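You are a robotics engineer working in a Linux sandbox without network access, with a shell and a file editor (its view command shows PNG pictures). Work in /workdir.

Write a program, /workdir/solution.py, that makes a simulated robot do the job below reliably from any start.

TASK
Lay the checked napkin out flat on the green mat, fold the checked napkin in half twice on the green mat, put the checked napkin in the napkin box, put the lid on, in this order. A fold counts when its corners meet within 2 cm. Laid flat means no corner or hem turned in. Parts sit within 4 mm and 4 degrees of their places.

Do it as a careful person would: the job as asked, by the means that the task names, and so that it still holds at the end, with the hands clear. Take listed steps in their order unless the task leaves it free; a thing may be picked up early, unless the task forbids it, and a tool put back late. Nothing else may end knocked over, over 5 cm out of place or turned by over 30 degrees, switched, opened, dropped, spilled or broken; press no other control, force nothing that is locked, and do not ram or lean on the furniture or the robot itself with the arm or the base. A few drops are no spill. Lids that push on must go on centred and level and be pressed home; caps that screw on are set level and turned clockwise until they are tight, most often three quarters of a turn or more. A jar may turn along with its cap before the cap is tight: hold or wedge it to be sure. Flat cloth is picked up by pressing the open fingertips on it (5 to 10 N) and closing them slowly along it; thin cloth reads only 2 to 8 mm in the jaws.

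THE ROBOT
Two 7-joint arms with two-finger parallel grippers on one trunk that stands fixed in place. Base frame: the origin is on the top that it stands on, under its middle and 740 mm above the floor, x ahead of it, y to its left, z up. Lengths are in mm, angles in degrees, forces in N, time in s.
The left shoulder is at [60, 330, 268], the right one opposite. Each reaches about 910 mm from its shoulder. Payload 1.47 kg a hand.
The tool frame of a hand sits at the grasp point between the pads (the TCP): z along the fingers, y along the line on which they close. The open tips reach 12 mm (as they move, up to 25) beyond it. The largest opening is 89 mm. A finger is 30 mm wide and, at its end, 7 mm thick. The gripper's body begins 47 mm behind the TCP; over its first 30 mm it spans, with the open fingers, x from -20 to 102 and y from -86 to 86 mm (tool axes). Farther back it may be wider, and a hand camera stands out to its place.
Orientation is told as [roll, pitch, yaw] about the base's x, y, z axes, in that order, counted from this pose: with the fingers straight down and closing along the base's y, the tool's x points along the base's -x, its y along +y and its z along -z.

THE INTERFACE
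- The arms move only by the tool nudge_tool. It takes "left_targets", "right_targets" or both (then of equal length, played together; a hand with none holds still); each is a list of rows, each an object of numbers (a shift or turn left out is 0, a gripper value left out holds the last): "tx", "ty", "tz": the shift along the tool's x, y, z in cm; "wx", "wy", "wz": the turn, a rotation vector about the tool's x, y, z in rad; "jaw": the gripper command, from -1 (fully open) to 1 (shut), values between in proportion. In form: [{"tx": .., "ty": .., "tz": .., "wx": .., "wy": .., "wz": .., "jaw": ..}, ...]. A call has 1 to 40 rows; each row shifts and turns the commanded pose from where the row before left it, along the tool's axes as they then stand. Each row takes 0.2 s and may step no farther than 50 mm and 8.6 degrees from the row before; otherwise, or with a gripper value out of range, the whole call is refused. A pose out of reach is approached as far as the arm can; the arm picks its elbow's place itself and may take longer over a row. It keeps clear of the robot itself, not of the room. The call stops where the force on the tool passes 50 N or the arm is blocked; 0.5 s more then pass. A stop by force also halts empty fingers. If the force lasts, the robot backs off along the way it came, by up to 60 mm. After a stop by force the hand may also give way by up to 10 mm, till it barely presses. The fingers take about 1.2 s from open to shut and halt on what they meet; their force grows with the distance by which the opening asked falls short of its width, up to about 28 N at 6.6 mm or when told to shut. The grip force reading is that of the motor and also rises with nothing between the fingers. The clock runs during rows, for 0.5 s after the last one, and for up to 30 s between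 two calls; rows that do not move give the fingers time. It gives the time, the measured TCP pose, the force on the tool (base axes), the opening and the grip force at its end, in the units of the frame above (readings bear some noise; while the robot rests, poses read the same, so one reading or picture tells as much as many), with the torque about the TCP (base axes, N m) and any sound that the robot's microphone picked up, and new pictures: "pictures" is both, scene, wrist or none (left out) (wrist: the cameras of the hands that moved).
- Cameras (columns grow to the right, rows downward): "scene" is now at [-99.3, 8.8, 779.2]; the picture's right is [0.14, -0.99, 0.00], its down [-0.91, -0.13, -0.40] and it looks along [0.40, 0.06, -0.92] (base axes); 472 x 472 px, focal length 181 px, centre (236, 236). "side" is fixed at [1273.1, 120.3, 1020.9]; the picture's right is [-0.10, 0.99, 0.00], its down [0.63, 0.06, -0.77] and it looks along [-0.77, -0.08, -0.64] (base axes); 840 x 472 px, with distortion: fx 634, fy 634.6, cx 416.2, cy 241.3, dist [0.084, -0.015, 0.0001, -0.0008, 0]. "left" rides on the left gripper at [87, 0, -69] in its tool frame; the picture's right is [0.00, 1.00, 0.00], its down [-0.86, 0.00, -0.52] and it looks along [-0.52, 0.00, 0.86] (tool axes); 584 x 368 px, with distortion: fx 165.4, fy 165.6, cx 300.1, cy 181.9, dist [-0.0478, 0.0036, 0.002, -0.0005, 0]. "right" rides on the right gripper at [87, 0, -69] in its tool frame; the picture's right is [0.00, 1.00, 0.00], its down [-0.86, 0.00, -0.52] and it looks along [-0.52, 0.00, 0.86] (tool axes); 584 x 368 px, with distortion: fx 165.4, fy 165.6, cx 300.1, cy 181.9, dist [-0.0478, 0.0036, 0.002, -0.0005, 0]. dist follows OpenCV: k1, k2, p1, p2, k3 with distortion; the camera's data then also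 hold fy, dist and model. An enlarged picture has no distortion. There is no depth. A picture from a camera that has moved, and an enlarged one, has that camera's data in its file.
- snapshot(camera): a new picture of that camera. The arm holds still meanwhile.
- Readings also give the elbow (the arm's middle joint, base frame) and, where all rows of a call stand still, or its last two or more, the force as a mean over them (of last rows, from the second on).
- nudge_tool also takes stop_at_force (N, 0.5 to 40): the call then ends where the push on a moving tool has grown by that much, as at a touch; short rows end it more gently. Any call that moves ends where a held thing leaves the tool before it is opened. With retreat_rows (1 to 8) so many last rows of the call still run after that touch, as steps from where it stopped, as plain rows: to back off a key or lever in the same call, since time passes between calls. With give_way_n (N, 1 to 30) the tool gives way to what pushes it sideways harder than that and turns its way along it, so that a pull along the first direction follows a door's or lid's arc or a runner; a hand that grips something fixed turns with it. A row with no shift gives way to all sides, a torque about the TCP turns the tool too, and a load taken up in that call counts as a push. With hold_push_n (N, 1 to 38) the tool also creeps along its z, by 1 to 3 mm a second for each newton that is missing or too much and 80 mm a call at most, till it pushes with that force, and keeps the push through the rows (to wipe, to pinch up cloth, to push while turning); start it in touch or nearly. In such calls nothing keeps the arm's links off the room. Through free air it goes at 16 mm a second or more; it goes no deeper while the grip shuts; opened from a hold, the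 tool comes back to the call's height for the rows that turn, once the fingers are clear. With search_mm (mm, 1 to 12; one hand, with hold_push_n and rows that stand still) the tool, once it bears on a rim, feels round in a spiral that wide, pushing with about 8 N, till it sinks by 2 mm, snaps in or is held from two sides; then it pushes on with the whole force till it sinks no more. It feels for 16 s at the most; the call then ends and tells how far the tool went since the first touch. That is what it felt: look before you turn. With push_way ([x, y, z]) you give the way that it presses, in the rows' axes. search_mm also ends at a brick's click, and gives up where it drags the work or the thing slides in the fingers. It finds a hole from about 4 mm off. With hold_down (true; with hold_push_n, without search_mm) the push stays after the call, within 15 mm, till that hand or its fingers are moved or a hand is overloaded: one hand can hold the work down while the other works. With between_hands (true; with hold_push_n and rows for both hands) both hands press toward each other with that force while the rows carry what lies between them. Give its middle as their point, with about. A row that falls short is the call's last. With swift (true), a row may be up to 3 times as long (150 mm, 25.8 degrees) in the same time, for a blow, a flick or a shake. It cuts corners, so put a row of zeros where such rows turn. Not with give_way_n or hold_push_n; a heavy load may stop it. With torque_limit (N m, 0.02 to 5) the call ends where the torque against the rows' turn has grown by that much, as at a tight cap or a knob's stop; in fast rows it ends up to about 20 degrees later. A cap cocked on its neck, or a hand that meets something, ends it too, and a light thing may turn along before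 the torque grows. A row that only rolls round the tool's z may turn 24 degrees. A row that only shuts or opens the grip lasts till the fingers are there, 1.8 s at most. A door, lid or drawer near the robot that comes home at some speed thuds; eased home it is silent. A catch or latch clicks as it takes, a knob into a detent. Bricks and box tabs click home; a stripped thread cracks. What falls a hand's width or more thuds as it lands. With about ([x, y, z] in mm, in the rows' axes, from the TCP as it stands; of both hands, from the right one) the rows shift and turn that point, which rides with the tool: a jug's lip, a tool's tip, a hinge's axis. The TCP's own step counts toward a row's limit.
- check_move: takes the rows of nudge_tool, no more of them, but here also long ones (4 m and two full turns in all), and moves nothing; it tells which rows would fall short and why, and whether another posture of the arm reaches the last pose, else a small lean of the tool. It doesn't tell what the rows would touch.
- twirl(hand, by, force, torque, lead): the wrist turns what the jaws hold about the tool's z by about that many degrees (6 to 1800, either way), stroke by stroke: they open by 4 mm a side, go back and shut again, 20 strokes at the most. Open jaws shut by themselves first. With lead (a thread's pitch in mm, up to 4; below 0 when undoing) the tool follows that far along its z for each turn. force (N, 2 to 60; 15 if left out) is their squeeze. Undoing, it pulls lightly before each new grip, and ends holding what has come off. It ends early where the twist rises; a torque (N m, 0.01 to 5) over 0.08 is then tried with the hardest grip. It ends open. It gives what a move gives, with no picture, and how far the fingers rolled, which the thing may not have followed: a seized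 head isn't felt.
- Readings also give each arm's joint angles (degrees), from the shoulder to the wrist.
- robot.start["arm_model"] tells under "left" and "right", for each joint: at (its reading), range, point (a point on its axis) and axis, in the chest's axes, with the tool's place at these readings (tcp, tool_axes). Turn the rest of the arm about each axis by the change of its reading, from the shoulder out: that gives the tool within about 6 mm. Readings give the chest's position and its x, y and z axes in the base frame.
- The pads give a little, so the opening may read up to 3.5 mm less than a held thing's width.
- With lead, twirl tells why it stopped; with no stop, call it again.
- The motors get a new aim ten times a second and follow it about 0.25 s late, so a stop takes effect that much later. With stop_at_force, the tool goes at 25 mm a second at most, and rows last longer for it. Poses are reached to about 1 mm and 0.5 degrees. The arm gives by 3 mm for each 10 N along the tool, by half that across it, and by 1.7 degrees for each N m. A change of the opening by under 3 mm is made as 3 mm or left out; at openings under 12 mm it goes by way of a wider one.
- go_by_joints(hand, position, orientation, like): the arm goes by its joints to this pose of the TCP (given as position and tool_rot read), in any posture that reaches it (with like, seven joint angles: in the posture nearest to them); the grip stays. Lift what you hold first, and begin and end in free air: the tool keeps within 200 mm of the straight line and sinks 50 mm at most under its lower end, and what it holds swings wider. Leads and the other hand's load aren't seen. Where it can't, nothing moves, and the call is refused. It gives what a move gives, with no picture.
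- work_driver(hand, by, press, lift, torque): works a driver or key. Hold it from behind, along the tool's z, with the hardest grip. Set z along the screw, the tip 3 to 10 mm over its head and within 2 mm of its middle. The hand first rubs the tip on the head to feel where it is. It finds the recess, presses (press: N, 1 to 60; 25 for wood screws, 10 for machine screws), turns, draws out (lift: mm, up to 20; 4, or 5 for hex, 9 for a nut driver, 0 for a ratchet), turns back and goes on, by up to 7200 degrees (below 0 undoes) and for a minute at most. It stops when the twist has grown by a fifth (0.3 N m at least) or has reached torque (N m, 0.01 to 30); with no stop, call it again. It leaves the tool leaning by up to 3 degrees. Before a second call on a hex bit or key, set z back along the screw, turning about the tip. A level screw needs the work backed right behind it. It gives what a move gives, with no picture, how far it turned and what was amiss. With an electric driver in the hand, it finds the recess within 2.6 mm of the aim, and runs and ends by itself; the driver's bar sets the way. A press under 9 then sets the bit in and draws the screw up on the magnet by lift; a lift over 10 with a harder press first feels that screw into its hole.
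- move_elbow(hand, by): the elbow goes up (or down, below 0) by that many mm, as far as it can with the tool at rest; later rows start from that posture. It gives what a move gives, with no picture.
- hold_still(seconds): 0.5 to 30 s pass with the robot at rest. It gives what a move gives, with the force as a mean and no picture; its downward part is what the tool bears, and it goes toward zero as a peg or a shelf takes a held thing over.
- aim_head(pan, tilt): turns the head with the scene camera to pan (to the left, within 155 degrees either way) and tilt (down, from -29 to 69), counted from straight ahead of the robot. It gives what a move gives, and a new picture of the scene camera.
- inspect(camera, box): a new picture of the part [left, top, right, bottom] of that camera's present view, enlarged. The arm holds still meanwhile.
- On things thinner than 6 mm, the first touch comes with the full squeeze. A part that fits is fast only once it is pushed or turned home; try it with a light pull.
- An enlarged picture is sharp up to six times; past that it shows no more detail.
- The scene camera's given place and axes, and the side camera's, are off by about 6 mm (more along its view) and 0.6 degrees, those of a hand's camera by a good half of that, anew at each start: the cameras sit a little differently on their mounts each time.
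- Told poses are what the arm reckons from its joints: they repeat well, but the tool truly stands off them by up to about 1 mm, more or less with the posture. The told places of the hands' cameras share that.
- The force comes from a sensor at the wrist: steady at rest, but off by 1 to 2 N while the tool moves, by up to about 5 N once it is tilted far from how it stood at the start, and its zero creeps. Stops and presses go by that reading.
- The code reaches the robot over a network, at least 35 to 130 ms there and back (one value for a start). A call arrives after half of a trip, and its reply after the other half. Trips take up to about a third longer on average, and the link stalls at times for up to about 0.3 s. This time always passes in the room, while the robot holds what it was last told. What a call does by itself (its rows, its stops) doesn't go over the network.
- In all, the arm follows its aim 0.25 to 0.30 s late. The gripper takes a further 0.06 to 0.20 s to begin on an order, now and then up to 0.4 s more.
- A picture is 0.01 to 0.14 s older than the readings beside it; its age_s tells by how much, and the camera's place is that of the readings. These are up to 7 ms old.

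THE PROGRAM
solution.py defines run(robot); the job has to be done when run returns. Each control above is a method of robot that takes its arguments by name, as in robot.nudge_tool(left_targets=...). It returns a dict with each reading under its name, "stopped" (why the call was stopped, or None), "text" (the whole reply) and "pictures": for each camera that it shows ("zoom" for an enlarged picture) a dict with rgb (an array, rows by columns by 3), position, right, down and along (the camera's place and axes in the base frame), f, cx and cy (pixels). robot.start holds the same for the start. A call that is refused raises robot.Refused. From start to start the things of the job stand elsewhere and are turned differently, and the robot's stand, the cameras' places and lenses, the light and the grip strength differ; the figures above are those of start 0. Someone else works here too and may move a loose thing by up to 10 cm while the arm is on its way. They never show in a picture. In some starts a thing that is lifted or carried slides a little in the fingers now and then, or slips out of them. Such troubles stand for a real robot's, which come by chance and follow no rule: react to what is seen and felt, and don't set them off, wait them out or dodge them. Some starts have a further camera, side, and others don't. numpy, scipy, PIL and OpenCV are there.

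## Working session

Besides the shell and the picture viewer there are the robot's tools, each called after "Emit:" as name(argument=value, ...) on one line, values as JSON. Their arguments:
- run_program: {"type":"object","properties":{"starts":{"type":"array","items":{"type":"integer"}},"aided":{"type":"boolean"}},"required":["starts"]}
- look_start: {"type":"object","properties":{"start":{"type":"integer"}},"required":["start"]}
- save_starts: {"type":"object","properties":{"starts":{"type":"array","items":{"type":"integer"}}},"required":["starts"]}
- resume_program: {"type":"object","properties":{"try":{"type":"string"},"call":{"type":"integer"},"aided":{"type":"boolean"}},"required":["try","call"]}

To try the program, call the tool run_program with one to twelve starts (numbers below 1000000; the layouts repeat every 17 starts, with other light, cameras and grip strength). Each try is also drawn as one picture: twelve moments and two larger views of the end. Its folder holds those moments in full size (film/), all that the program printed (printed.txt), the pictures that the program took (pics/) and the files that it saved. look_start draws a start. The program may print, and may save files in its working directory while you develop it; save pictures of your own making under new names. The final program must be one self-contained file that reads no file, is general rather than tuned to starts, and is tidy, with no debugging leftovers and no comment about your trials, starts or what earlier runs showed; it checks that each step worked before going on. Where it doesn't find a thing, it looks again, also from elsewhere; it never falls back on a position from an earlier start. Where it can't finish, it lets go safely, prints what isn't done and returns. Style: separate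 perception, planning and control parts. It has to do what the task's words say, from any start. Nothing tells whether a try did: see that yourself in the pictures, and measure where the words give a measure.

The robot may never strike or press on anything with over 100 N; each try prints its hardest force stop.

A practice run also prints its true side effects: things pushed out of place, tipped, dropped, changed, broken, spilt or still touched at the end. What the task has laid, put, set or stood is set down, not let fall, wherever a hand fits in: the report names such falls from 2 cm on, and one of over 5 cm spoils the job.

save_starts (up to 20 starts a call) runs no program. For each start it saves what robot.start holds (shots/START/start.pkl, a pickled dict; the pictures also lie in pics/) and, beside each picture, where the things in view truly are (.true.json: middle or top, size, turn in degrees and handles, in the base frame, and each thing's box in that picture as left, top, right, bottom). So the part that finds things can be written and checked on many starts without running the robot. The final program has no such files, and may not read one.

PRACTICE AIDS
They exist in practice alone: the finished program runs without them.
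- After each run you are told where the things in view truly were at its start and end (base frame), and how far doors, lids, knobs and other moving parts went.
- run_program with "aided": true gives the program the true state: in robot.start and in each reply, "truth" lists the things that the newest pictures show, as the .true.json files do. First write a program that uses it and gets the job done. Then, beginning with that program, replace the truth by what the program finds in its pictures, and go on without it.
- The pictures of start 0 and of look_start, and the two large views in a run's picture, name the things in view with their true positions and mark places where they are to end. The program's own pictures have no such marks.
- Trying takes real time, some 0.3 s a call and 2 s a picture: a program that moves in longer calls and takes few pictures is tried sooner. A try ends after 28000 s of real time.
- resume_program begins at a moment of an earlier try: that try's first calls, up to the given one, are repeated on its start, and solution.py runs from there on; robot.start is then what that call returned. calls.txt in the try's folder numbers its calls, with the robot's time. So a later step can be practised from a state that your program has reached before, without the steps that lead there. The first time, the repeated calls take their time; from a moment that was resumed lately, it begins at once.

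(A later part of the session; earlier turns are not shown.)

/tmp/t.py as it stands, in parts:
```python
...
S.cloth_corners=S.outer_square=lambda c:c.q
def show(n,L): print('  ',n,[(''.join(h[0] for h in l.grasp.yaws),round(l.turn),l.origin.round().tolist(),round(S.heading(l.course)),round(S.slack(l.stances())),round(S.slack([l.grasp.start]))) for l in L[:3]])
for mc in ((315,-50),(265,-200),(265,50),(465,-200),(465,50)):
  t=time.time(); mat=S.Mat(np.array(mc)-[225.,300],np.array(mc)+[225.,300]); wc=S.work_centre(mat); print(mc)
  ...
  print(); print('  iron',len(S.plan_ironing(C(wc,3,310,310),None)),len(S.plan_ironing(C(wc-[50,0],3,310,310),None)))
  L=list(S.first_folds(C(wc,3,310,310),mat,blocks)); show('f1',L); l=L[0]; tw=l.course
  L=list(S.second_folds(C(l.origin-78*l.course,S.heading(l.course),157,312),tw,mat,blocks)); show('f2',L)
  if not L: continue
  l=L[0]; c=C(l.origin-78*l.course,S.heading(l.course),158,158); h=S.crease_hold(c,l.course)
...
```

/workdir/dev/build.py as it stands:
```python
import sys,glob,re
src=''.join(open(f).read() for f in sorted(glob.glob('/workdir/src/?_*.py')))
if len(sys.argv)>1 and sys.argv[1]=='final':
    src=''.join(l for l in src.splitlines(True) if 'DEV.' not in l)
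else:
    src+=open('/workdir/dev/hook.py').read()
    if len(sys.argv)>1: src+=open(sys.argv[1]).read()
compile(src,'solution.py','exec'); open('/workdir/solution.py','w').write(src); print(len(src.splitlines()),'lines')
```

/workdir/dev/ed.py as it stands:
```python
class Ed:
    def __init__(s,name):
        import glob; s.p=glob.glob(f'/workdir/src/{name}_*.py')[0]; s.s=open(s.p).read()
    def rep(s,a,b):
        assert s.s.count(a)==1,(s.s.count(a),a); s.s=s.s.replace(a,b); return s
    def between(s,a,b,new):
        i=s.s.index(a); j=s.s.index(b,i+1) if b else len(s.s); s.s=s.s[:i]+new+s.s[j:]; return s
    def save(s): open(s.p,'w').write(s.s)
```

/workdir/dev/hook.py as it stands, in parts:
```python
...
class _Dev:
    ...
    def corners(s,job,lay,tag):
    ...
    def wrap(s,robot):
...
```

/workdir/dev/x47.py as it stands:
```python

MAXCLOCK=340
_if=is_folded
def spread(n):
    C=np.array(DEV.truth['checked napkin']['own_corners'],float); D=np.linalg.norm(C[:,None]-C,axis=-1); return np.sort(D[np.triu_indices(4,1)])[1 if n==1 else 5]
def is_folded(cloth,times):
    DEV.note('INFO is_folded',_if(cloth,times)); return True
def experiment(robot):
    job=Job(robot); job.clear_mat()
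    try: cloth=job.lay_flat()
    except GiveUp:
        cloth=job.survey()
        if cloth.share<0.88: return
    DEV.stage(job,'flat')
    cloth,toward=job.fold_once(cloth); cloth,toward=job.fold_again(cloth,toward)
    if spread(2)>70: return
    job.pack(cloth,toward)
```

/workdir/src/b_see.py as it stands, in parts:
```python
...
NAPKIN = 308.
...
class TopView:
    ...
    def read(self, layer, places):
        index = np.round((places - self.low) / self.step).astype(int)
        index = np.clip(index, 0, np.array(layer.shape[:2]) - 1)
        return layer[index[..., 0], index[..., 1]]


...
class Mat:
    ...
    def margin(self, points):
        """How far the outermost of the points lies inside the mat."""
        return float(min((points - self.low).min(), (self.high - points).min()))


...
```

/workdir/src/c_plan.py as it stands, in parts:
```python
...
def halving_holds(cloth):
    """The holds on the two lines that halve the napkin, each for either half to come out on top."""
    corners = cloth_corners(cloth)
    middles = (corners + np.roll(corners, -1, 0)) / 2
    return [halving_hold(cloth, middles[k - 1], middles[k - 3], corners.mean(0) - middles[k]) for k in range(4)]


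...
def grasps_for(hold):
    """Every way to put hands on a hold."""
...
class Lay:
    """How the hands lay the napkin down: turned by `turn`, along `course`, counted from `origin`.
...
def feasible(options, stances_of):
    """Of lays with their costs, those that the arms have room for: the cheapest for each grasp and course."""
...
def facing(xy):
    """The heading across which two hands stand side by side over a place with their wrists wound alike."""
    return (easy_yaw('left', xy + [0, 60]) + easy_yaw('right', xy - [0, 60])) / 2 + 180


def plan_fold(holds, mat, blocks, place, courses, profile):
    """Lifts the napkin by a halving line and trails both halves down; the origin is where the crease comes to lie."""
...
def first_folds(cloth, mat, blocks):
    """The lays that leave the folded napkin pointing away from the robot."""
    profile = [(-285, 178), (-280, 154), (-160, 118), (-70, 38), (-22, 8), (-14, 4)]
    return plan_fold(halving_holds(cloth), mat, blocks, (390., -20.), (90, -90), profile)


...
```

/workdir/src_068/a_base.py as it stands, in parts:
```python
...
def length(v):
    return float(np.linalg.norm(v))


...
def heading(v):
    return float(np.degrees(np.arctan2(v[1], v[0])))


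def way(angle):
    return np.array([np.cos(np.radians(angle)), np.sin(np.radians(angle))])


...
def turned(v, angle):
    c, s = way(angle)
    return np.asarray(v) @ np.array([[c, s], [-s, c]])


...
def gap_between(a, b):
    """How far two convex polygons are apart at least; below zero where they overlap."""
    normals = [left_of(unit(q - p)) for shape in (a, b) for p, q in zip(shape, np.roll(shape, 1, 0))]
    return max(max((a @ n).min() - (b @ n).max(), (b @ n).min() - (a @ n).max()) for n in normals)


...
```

```bash
cd /workdir; python3 - <<'EOF'
s=open('/tmp/t.py').read()
s=s.replace("((315,-50),(265,-200),(265,50),(465,-200),(465,50))","((265,-100),(365,50),(265,50),(415,-150),(415,0),(265,-50),(465,-200),(265,-200),(465,50))").replace("310,310","307,307").replace("show('f1',L); l=L[0]","show('f1',L)\n  if not L: continue\n  l=L[0]")
open('/tmp/t.py','w').write(s)
EOF
python3 /tmp/t.py | cut -c1-330
```

```text
(265, -100)
  spread 0 [(-393.0, 180, [171.0, -20.0]), (-393.0, 180, [181.0, 10.0])]  spread 1 [(-393.0, 180, [171.0, -20.0]), (-393.0, 180, [171.0, -20.0])]  spread 2 [(-393.0, 180, [171.0, -20.0]), (-313.0, -90, [310.0, -159.0])]  spread 3 [(-368.0, 0, [459.0, 10.0]), (-313.0, -90, [310.0, -159.0])]
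  iron 2 1
   f1 [('lr', 171, [299.0, -132.0], -96, 6, 13), ('lr', 81, [299.0, -132.0], -96, 6, 13), ('lr', 81, [299.0, -132.0], -96, 24, 31)]
   f2 [('rl', -5, [307.0, -86.0], 169, 10, 14), ('rl', -5, [282.0, -86.0], 169, 15, 14), ('rl', -1, [307.0, -56.0], 173, 18, 14)]
    17 [(array([369., 145.]), 16, 16), (array([344., 145.]), 16, 14)] 1.2
(365, 50)
  spread 0 [(-393.0, 180, [251.0, 0.0]), (-393.0, 0, [529.0, 0.0])]  spread 1 [(-393.0, 180, [251.0, 0.0]), (-393.0, 180, [251.0, 0.0])]  spread 2 [(-393.0, 0, [529.0, 0.0]), (-393.0, 180, [251.0, 0.0])]  spread 3 [(-393.0, 0, [529.0, 0.0]), (-393.0, 0, [559.0, 30.0])]
  iron 2 2
   f1 [('lr', -1, [338.0, 92.0], 92, 17, 89), ('lr', -1, [338.0, 92.0], 92, 12, 28), ('lr', -1, [338.0, 92.0], 92, 4, 10)]
   f2 [('lr', -12, [309.0, -86.0], 169, 9, 18), ('lr', -12, [284.0, -86.0], 169, 16, 18), ('lr', -8, [309.0, -56.0], 173, 18, 18)]
    18 [(array([371., 145.]), 16, 16), (array([346., 145.]), 16, 15)] 1.3
(265, 50)
  spread 0 [(-393.0, 180, [171.0, 0.0]), (-393.0, 180, [171.0, 0.0])]  spread 1 [(-393.0, 180, [171.0, 0.0]), (-393.0, 180, [171.0, 0.0])]  spread 2 [(-393.0, 180, [171.0, 0.0]), (-313.0, 0, [449.0, 0.0])]  spread 3 [(-343.0, 0, [449.0, 0.0]), (-313.0, 90, [320.0, 169.0])]
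  iron 2 1
   f1 [('lr', 171, [299.0, -132.0], -96, 6, 13), ('lr', 81, [299.0, -132.0], -96, 6, 13), ('lr', 81, [299.0, -132.0], -96, 24, 28)]
   f2 [('rl', -5, [307.0, -86.0], 169, 10, 14), ('rl', -5, [282.0, -86.0], 169, 15, 14), ('rl', -1, [307.0, -56.0], 173, 18, 14)]
    17 [(array([369., 145.]), 16, 16), (array([344., 145.]), 16, 14)] 1.2
(415, -150)
  spread 0 [(-393.0, 180, [221.0, -70.0]), (-393.0, 180, [221.0, -70.0])]  spread 1 [(-393.0, 180, [221.0, -70.0]), (-393.0, 180, [221.0, -70.0])]  spread 2 []  spread 3 [(-393.0, 0, [579.0, -40.0]), (-393.0, 0, [579.0, -40.0])]
  iron 2 2
   f1 [('lr', 81, [382.0, -132.0], -96, 11, 45), ('lr', -9, [382.0, -132.0], -96, 11, 68), ('lr', -9, [382.0, -132.0], -96, 4, 40)]
   f2 [('rl', -5, [309.0, -86.0], 169, 9, 18), ('rl', -5, [284.0, -86.0], 169, 16, 18), ('rl', -1, [309.0, -56.0], 173, 18, 18)]
    18 [(array([371., 145.]), 16, 16), (array([346., 145.]), 16, 15)] 1.0
(415, 0)
  spread 0 [(-393.0, 180, [251.0, 0.0]), (-393.0, 0, [529.0, 0.0])]  spread 1 [(-393.0, 180, [251.0, 0.0]), (-393.0, 180, [251.0, 0.0])]  spread 2 [(-393.0, 0, [529.0, 0.0]), (-393.0, 180, [251.0, 0.0])]  spread 3 [(-393.0, 0, [529.0, 0.0]), (-393.0, 0, [579.0, 30.0])]
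  iron 2 2
   f1 [('lr', 85, [362.0, -97.0], -92, 5, 35), ('lr', -5, [362.0, -97.0], -92, 5, 75), ('lr', -5, [362.0, -97.0], -92, 5, 35)]
   f2 [('rl', -8, [309.0, -86.0], 169, 9, 18), ('rl', -9, [284.0, -86.0], 169, 16, 18), ('rl', -5, [309.0, -56.0], 173, 18, 18)]
    18 [(array([371., 145.]), 16, 16), (array([346., 145.]), 16, 15)] 1.2
(265, -50)
  spread 0 [(-393.0, 180, [171.0, 0.0]), (-393.0, 180, [171.0, 0.0])]  spread 1 [(-393.0, 180, [171.0, 0.0]), (-393.0, 180, [171.0, 0.0])]  spread 2 [(-393.0, 180, [171.0, 0.0]), (-313.0, 0, [449.0, 0.0])]  spread 3 [(-343.0, 0, [449.0, 0.0]), (-313.0, 90, [320.0, 169.0])]
  iron 2 1
   f1 [('lr', 171, [299.0, -132.0], -96, 6, 13), ('lr', 81, [299.0, -132.0], -96, 6, 13), ('lr', 81, [299.0, -132.0], -96, 24, 28)]
   f2 [('rl', -5, [307.0, -86.0], 169, 10, 14), ('rl', -5, [282.0, -86.0], 169, 15, 14), ('rl', -1, [307.0, -56.0], 173, 18, 14)]
    17 [(array([369., 145.]), 16, 16), (array([344., 145.]), 16, 14)] 1.2
(465, -200)
  spread 0 [(-393.0, 0, [609.0, -90.0]), (-393.0, 0, [609.0, -90.0])]  spread 1 [(-313.0, 180, [281.0, -120.0]), (-313.0, 180, [281.0, -120.0])]  spread 2 []  spread 3 [(-393.0, 0, [609.0, -90.0]), (-393.0, 0, [609.0, -90.0])]
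  iron 2 2
   f1 [('lr', 78, [411.0, -166.0], -99, 7, 54), ('lr', -12, [411.0, -166.0], -99, 7, 53)]
   f2 [('rl', -1, [309.0, -86.0], 169, 9, 18), ('rl', -2, [284.0, -86.0], 169, 16, 18), ('rl', 2, [309.0, -56.0], 173, 18, 18)]
    18 [(array([371., 145.]), 16, 16), (array([346., 145.]), 16, 15)] 0.9
(265, -200)
  spread 0 []  spread 1 []  spread 2 []  spread 3 []
  iron 2 1
   f1 []
(465, 50)
  spread 0 [(-393.0, 0, [559.0, 0.0]), (-393.0, 0, [609.0, 30.0])]  spread 1 [(-368.0, 180, [281.0, 0.0]), (-368.0, 180, [281.0, 0.0])]  spread 2 [(-393.0, 0, [559.0, 0.0]), (-393.0, 0, [609.0, 30.0])]  spread 3 [(-393.0, 0, [559.0, 0.0]), (-393.0, 0, [609.0, 30.0])]
  iron 2 2
   f1 [('lr', 78, [411.0, -166.0], -99, 7, 37), ('lr', -12, [411.0, -166.0], -99, 7, 67)]
   f2 [('rl', -1, [309.0, -86.0], 169, 9, 18), ('rl', -2, [284.0, -86.0], 169, 16, 18), ('rl', 2, [309.0, -56.0], 173, 18, 18)]
    18 [(array([371., 145.]), 16, 16), (array([346., 145.]), 16, 15)] 1.0
```

```bash
cd /workdir/dev; cat > e71b.py <<'EOF'
from ed import Ed
c=Ed('c')
c.rep("mat.centre - [45, 80], mat.centre + [45, 80])","mat.centre - [45, 105], mat.centre + [45, 105])")
c.between("def plan_fold(","def first_folds(",'''def plan_fold(holds, mat, blocks, place, courses, hang, ending):
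    """Lifts the napkin by a halving line and trails both halves down; the origin is where the crease comes to lie.

    `hang` is how far the halves reach below the fingers.
    """
    options = []
    for rank, hold in enumerate(holds):
        outline = np.array([[1, 1], [1, -1], [-1, -1], [-1, 1]]) * [NAPKIN / 4, hold.width / 2]
        shifts = itertools.product((0, -25, 25, -50), (0, -35, 35, -70))
        for shift, course, brush in itertools.product(shifts, courses, (125, 90, 55)):
            extent = turned(outline, course).max(0) + 30
            middle = np.clip(place, mat.low + extent, mat.high - extent) + shift
            course += facing(middle)
            trail = middle + turned(outline - (outline[:, :1] < 0) * [brush + 20, 0], course)
            if (mat.margin(middle + turned(outline, course)) > 15
                    and min(gap_between(trail, block.corners()) for block in blocks.values()) > 15):
                turn = wrap(course + 180 - heading(hold.inward))
                profile = [(-165 - brush, hang + 31), (-160 - brush, hang + 7), (-160, hang - 29), *ending]
                cost = 10 * rank + 0.3 * length(shift) + 0.1 * abs(turn) - brush
                options += [(cost, Lay(grasp, turn, way(course), middle + NAPKIN / 4 * way(course), profile))
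                            for grasp in grasps]
    return feasible(options, Lay.stances)


''')
c.rep("""        shifts = itertools.product((0, -25, 25, -50), (0, -35, 35, -70))
""","""        grasps, shifts = list(grasps_for(hold)), itertools.product((0, -25, 25, -50), (0, -35, 35, -70))
""")
c.rep("""    profile = [(-285, 178), (-280, 154), (-160, 118), (-70, 38), (-22, 8), (-14, 4)]
    return plan_fold(halving_holds(cloth), mat, blocks, (390., -20.), (90, -90), profile)""","""    return plan_fold(halving_holds(cloth), mat, blocks, (390., -20.), (90, -90), 147, [(-70, 38), (-22, 8), (-14, 4)])""")
c.rep("""    profile = [(-290, 165), (-285, 141), (-165, 103), (-75, 30), (-34, 9)]
    return plan_fold(holds, mat, blocks, (385., -100.), (180,), profile)""","""    return plan_fold(holds, mat, blocks, (385., -100.), (180,), 134, [(-75, 30), (-34, 9)])""")
c.save()
EOF
PYTHONPATH=. python3 e71b.py; cd ..; python3 dev/build.py dev/x47.py; sed -i 's/round(S.heading(l.course)),round(S.slack(l.stances()))/round(S.heading(l.course)),l.profile[0][0],round(S.slack(l.stances()))/' /tmp/t.py; python3 /tmp/t.py | grep -v spread | cut -c1-230
```

```text
2038 lines
(265, -100)
  iron 2 1
   f1 [('lr', 171, [299.0, -132.0], -96, -290, 6, 13), ('lr', 81, [299.0, -132.0], -96, -290, 6, 13), ('lr', 81, [299.0, -132.0], -96, -290, 24, 28)]
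   f2 [('rl', -5, [307.0, -86.0], 169, -290, 10, 14), ('rl', -5, [282.0, -86.0], 169, -290, 15, 14), ('rl', -1, [307.0, -56.0], 173, -290, 18, 14)]
    17 [(array([369., 145.]), 16, 16), (array([344., 145.]), 16, 14)] 1.8
(365, 50)
  iron 2 2
   f1 [('lr', -1, [338.0, 92.0], 92, -290, 13, 89), ('lr', -1, [338.0, 92.0], 92, -290, 11, 28), ('lr', -1, [338.0, 92.0], 92, -290, 4, 10)]
   f2 [('lr', -12, [309.0, -86.0], 169, -290, 9, 18), ('lr', -12, [284.0, -86.0], 169, -290, 16, 18), ('lr', -8, [309.0, -56.0], 173, -290, 18, 18)]
    18 [(array([371., 145.]), 16, 16), (array([346., 145.]), 16, 15)] 2.2
(265, 50)
  iron 2 1
   f1 [('lr', 171, [299.0, -132.0], -96, -290, 6, 13), ('lr', 81, [299.0, -132.0], -96, -290, 6, 13), ('lr', 81, [299.0, -132.0], -96, -290, 24, 28)]
   f2 [('rl', -5, [307.0, -86.0], 169, -290, 10, 14), ('rl', -5, [282.0, -86.0], 169, -290, 15, 14), ('rl', -1, [307.0, -56.0], 173, -290, 18, 14)]
    17 [(array([369., 145.]), 16, 16), (array([344., 145.]), 16, 14)] 1.9
(415, -150)
  iron 2 2
   f1 [('lr', 81, [382.0, -132.0], -96, -290, 7, 41), ('lr', -9, [382.0, -132.0], -96, -290, 7, 71), ('lr', 78, [377.0, -166.0], -99, -290, 28, 41)]
   f2 [('rl', -5, [309.0, -86.0], 169, -290, 9, 18), ('rl', -5, [284.0, -86.0], 169, -290, 16, 18), ('rl', -1, [309.0, -56.0], 173, -290, 18, 18)]
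    18 [(array([371., 145.]), 16, 16), (array([346., 145.]), 16, 15)] 1.9
(415, 0)
  iron 2 2
   f1 [('lr', 81, [382.0, -132.0], -96, -290, 7, 35), ('lr', -9, [382.0, -132.0], -96, -290, 7, 75), ('lr', 78, [377.0, -166.0], -99, -290, 28, 35)]
   f2 [('rl', -5, [309.0, -86.0], 169, -290, 9, 18), ('rl', -5, [284.0, -86.0], 169, -290, 16, 18), ('rl', -1, [309.0, -56.0], 173, -290, 18, 18)]
    18 [(array([371., 145.]), 16, 16), (array([346., 145.]), 16, 15)] 1.8
(265, -50)
  iron 2 1
   f1 [('lr', 171, [299.0, -132.0], -96, -290, 6, 13), ('lr', 81, [299.0, -132.0], -96, -290, 6, 13), ('lr', 81, [299.0, -132.0], -96, -290, 24, 28)]
   f2 [('rl', -5, [307.0, -86.0], 169, -290, 10, 14), ('rl', -5, [282.0, -86.0], 169, -290, 15, 14), ('rl', -1, [307.0, -56.0], 173, -290, 18, 14)]
    17 [(array([369., 145.]), 16, 16), (array([344., 145.]), 16, 14)] 1.9
(465, -200)
  iron 2 2
   f1 [('lr', 78, [411.0, -166.0], -99, -290, 3, 50), ('lr', -12, [411.0, -166.0], -99, -290, 3, 56), ('lr', 81, [416.0, -132.0], -96, -255, 8, 50)]
   f2 [('rl', -1, [309.0, -86.0], 169, -290, 9, 18), ('rl', -2, [284.0, -86.0], 169, -290, 16, 18), ('rl', 2, [309.0, -56.0], 173, -290, 18, 18)]
    18 [(array([371., 145.]), 16, 16), (array([346., 145.]), 16, 15)] 1.1
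(265, -200)
  iron 2 1
   f1 [('lr', 171, [299.0, -132.0], -96, -290, 6, 13), ('lr', 81, [299.0, -132.0], -96, -290, 6, 13), ('lr', 81, [299.0, -132.0], -96, -290, 24, 44)]
   f2 [('rl', -5, [307.0, -86.0], 169, -290, 10, 14), ('rl', -5, [282.0, -86.0], 169, -290, 15, 14), ('rl', -1, [307.0, -56.0], 173, -290, 18, 14)]
    17 [(array([369., 145.]), 16, 16), (array([344., 145.]), 16, 14)] 1.5
(465, 50)
  iron 2 2
   f1 [('lr', 78, [411.0, -166.0], -99, -290, 3, 37), ('lr', -12, [411.0, -166.0], -99, -290, 3, 67), ('lr', 81, [416.0, -132.0], -96, -255, 8, 37)]
   f2 [('rl', -1, [309.0, -86.0], 169, -290, 9, 18), ('rl', -2, [284.0, -86.0], 169, -290, 16, 18), ('rl', 2, [309.0, -56.0], 173, -290, 18, 18)]
    18 [(array([371., 145.]), 16, 16), (array([346., 145.]), 16, 15)] 1.3
```

```bash
cd /workdir && ls && wc -l src/*.py && cat dev/x47.py && cat dev/hook.py
```

```text
dev
pics
runs
shots
solution.py
src
src_022
src_033
src_056
src_066
src_068
start0
v
  108 src/a_base.py
  491 src/b_see.py
  663 src/c_plan.py
  232 src/d_control.py
  443 src/e_job.py
 1937 total

MAXCLOCK=340
_if=is_folded
def spread(n):
    C=np.array(DEV.truth['checked napkin']['own_corners'],float); D=np.linalg.norm(C[:,None]-C,axis=-1); return np.sort(D[np.triu_indices(4,1)])[1 if n==1 else 5]
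def is_folded(cloth,times):
    DEV.note('INFO is_folded',_if(cloth,times)); return True
def experiment(robot):
    job=Job(robot); job.clear_mat()
    try: cloth=job.lay_flat()
    except GiveUp:
        cloth=job.survey()
        if cloth.share<0.88: return
    DEV.stage(job,'flat')
    cloth,toward=job.fold_once(cloth); cloth,toward=job.fold_again(cloth,toward)
    if spread(2)>70: return
    job.pack(cloth,toward)


# ---- development hook (not in the final program) ----
import time as _time, pickle as _pickle, glob as _glob, traceback as _tb, os as _os
np.set_printoptions(precision=1, suppress=True, linewidth=220)
class _Dev:
    def __init__(s): s.f=open('log.txt','a',buffering=1); s.n=0; s.k=0; s.t0=_time.time(); s.truth={}; s.clock=0; s.base=0
    def note(s,*a): print('  NOTE',*[round(float(x),1) if isinstance(x,(float,np.floating)) else x for x in a],file=s.f)
    def show(s,cloth,marks=None,text=''):
        t=cloth.top; im=np.ascontiguousarray(np.clip(t.rgb,0,255).astype(np.uint8)[::-1,::-1,::-1]); H,W=im.shape[:2]
        px=lambda p:(int(round(W-1-(p[1]-t.low[1])/t.step)),int(round(H-1-(p[0]-t.low[0])/t.step)))
        if marks is None: s.k+=1; s.cloth=cloth
        for c in cloth.corners:
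            if c.quality>0.15: cv2.putText(im,'%d'%(c.quality*100),px(c.place-c.inward*24+[-6,14]),0,0.6,(0,0,255) if c.quality>0.4 else (255,0,0),2)
        for p in (marks if marks is not None else []): cv2.drawMarker(im,px(p),(0,0,0),cv2.MARKER_CROSS,16,2)
        for p in s.truth.get('checked napkin',{}).get('own_corners',[]): cv2.circle(im,px(p),3,(255,255,0),1)
        cv2.putText(im,f'call {s.n+s.base} '+text,(4,H-8),0,0.6,(255,255,255),2)
        cv2.imwrite(f'top_{s.k:02d}.png',im)
        if text: s.note('plan',text)
    def plan(s,lay):
        s.show(s.cloth,lay.hold.places,f"{lay.hold.kind} w{lay.hold.width:.0f} {''.join(h[0] for h in lay.grasp.yaws)} t{lay.turn:.0f} c{heading(lay.course):.0f} {lay.profile[0][0]:.0f}")
    def save(s,view,tag): cv2.imwrite(f'peek_{s.n+s.base:04d}_{tag}.png',view.picture['rgb'][:,:,::-1])
    def stage(s,job,name,extra=None):
        if s.clock>MAXCLOCK and name=='unfold': raise GiveUp('dev time cap')
        st={k:v for k,v in job.__dict__.items() if k not in('arms','eyes')}; st['extra']=extra
        st['history']=[(l.hold.__dict__,l.grasp.yaws,l.turn,l.course,l.origin,l.profile) for l in job.history]
        st['blocks']={k:dict(v.__dict__) for k,v in job.blocks.items()}; st['homes']={k:dict(v.__dict__) for k,v in job.homes.items()}; st['mat']=dict(job.mat.__dict__)
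        _pickle.dump((s.clock,st,job.eyes.mounts,job.arms.aim),open(f'state_{s.n+s.base:04d}.pkl','wb')); s.note('STAGE',name,'call',s.n+s.base)
    def restore(s,job,folder):
        clock=job.arms.readings['clock']; best=None
        for f in sorted(_glob.glob(f'/workdir/runs/{folder}/state_*.pkl')):
            d=_pickle.load(open(f,'rb'))
            if d[0]<=clock+0.3: best=d; s.base=int(f[-8:-4])
        c,st,mounts,aim=best; job.__dict__.update(st); job.eyes.mounts=mounts
        job.blocks={k:Block(**v) for k,v in st['blocks'].items()}; job.homes={k:Block(**v) for k,v in st.get('homes',{}).items()}; job.mat=Mat(**st['mat'])
        job.history=[Lay(Grasp(Hold(**{k:v for k,v in a.items() if k in Hold.__dataclass_fields__}),y),*r) for a,y,*r in st.get('history',[])]
        s.note('restored',c,clock)
    def peek(s,arms,tag,on=True,box=(210,130,390,270)):
        if PEEK and on:
            for h in HANDS:
                d=arms.call('inspect',camera=h,box=list(box)); cv2.imwrite(f'peek_{s.n+s.base:04d}_{tag}_{h[0]}.png',d['pictures']['zoom']['rgb'][:,:,::-1])
    def shot(s,arms,h,tag,box=(200,130,400,270)):
        if PEEK: d=arms.call('inspect',camera=h,box=list(box)); cv2.imwrite(f'peek_{s.n+s.base:04d}_{tag}_{h[0]}.png',d['pictures']['zoom']['rgb'][:,:,::-1])
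    def corners(s,job,lay,tag):
        hands=list(lay.grasp.yaws)
        if PEEK and tag not in('before','end'):
            for h in (hands if tag=='pinched' else hands[-1:]):
                d=job.arms.call('inspect',camera=h,box=[110,50,490,310]); cv2.imwrite(f'peek_{s.n+s.base:04d}_{tag}_{h[0]}.png',d['pictures']['zoom']['rgb'][:,:,::-1])
        if 'checked napkin' not in s.truth: return
        C=np.array(s.truth['checked napkin']['own_corners'],float)
        o,c=(lay.grasp.middle,lay.hold.inward) if tag in('before','pinched','tent') else (lay.origin,-lay.course)
        if tag=='before':
            u=(C[:,:2]-o)@c; v=(C[:,:2]-o)@left_of(c); s.order=np.lexsort((v,u>u.mean())) if len(hands)==2 else np.arange(4)
        C=C[s.order]; s.note('REL',tag,np.round(np.c_[(C[:,:2]-o)@c,(C[:,:2]-o)@left_of(c),C[:,2]]).astype(int).tolist())
        if tag=='end':
            D=np.linalg.norm(C[:,None]-C,axis=-1); s.note('RESULT',np.round(np.sort(D[np.triu_indices(4,1)])).astype(int).tolist(),'top',s.truth['checked napkin']['top_z'])
    def wrap(s,robot):
        dev=s
        class Proxy:
            start=robot.start; Refused=robot.Refused
            def __getattr__(p,name):
                def f(**k):
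                    d=getattr(robot,name)(**k); dev.n+=1; dev.clock=d.get('clock',dev.clock)
                    opts={a:b for a,b in k.items() if 'targets' not in a}; rows=len(k.get('left_targets') or k.get('right_targets') or [])
                    hs=[h for h in HANDS if h+'_targets' in k and name!='check_move']
                    print(f"[{dev.n+dev.base} {_time.time()-dev.t0:.0f}s c{dev.clock}] {name[:5]} {rows or ''} {opts or ''}",*[f"{h[0]}:{np.array(d[h+'_position'])} {np.array(d[h+'_tool_rot'])} F{d[h+'_force']} M{d[h+'_moment']} o{d[h+'_opening']} g{d[h+'_gripper_force']:.0f} j{[round(x) for x in d[h+'_joint angles'][2::2]]}" for h in hs],file=dev.f)
                    for l in d['text'].split('\n'):
                        if not l.startswith(('left_','right_','clock','chest','head ')) and 'times; it has' not in l and 'joints allow' not in l and l!='taken' and 'stops so far' not in l: print('    !',l,file=dev.f)
                    for t in d.get('truth') or []:
                        if 'centre' in t and d.get('pictures') and 'shirt' not in t['name']:
                            old=dev.truth.get(t['name']); dev.truth[t['name']]=t
                            if 'own_corners' in t:
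                                if old is None or old['own_corners']!=t['own_corners']:
                                    C=np.array(t['own_corners']); D=np.linalg.norm(C[:,None]-C,axis=-1)
                                    print('  TRUE napkin',C.astype(int).tolist(),'open',t['lies_open'],'top',t['top_z'],'d',np.round(D[[0,1,2,3,0,1],[1,2,3,0,2,3]]).astype(int).tolist(),file=dev.f)
                            elif old is None or (old['centre'],old['yaw'])!=(t['centre'],t['yaw']): print('  TRUE',t['name'],t['centre'],t['yaw'],'tilt',t.get('tilt'),t.get('foot_top_z'),file=dev.f)
                    return d
                return f
        return Proxy()
DEV=_Dev(); PEEK=True; MAXCLOCK=430
_run=run
def run(robot):
    try: (experiment if 'experiment' in globals() else _run)(DEV.wrap(robot))
    except Exception: DEV.note('EXCEPTION',_tb.format_exc()); print(_tb.format_exc()[-600:])
```

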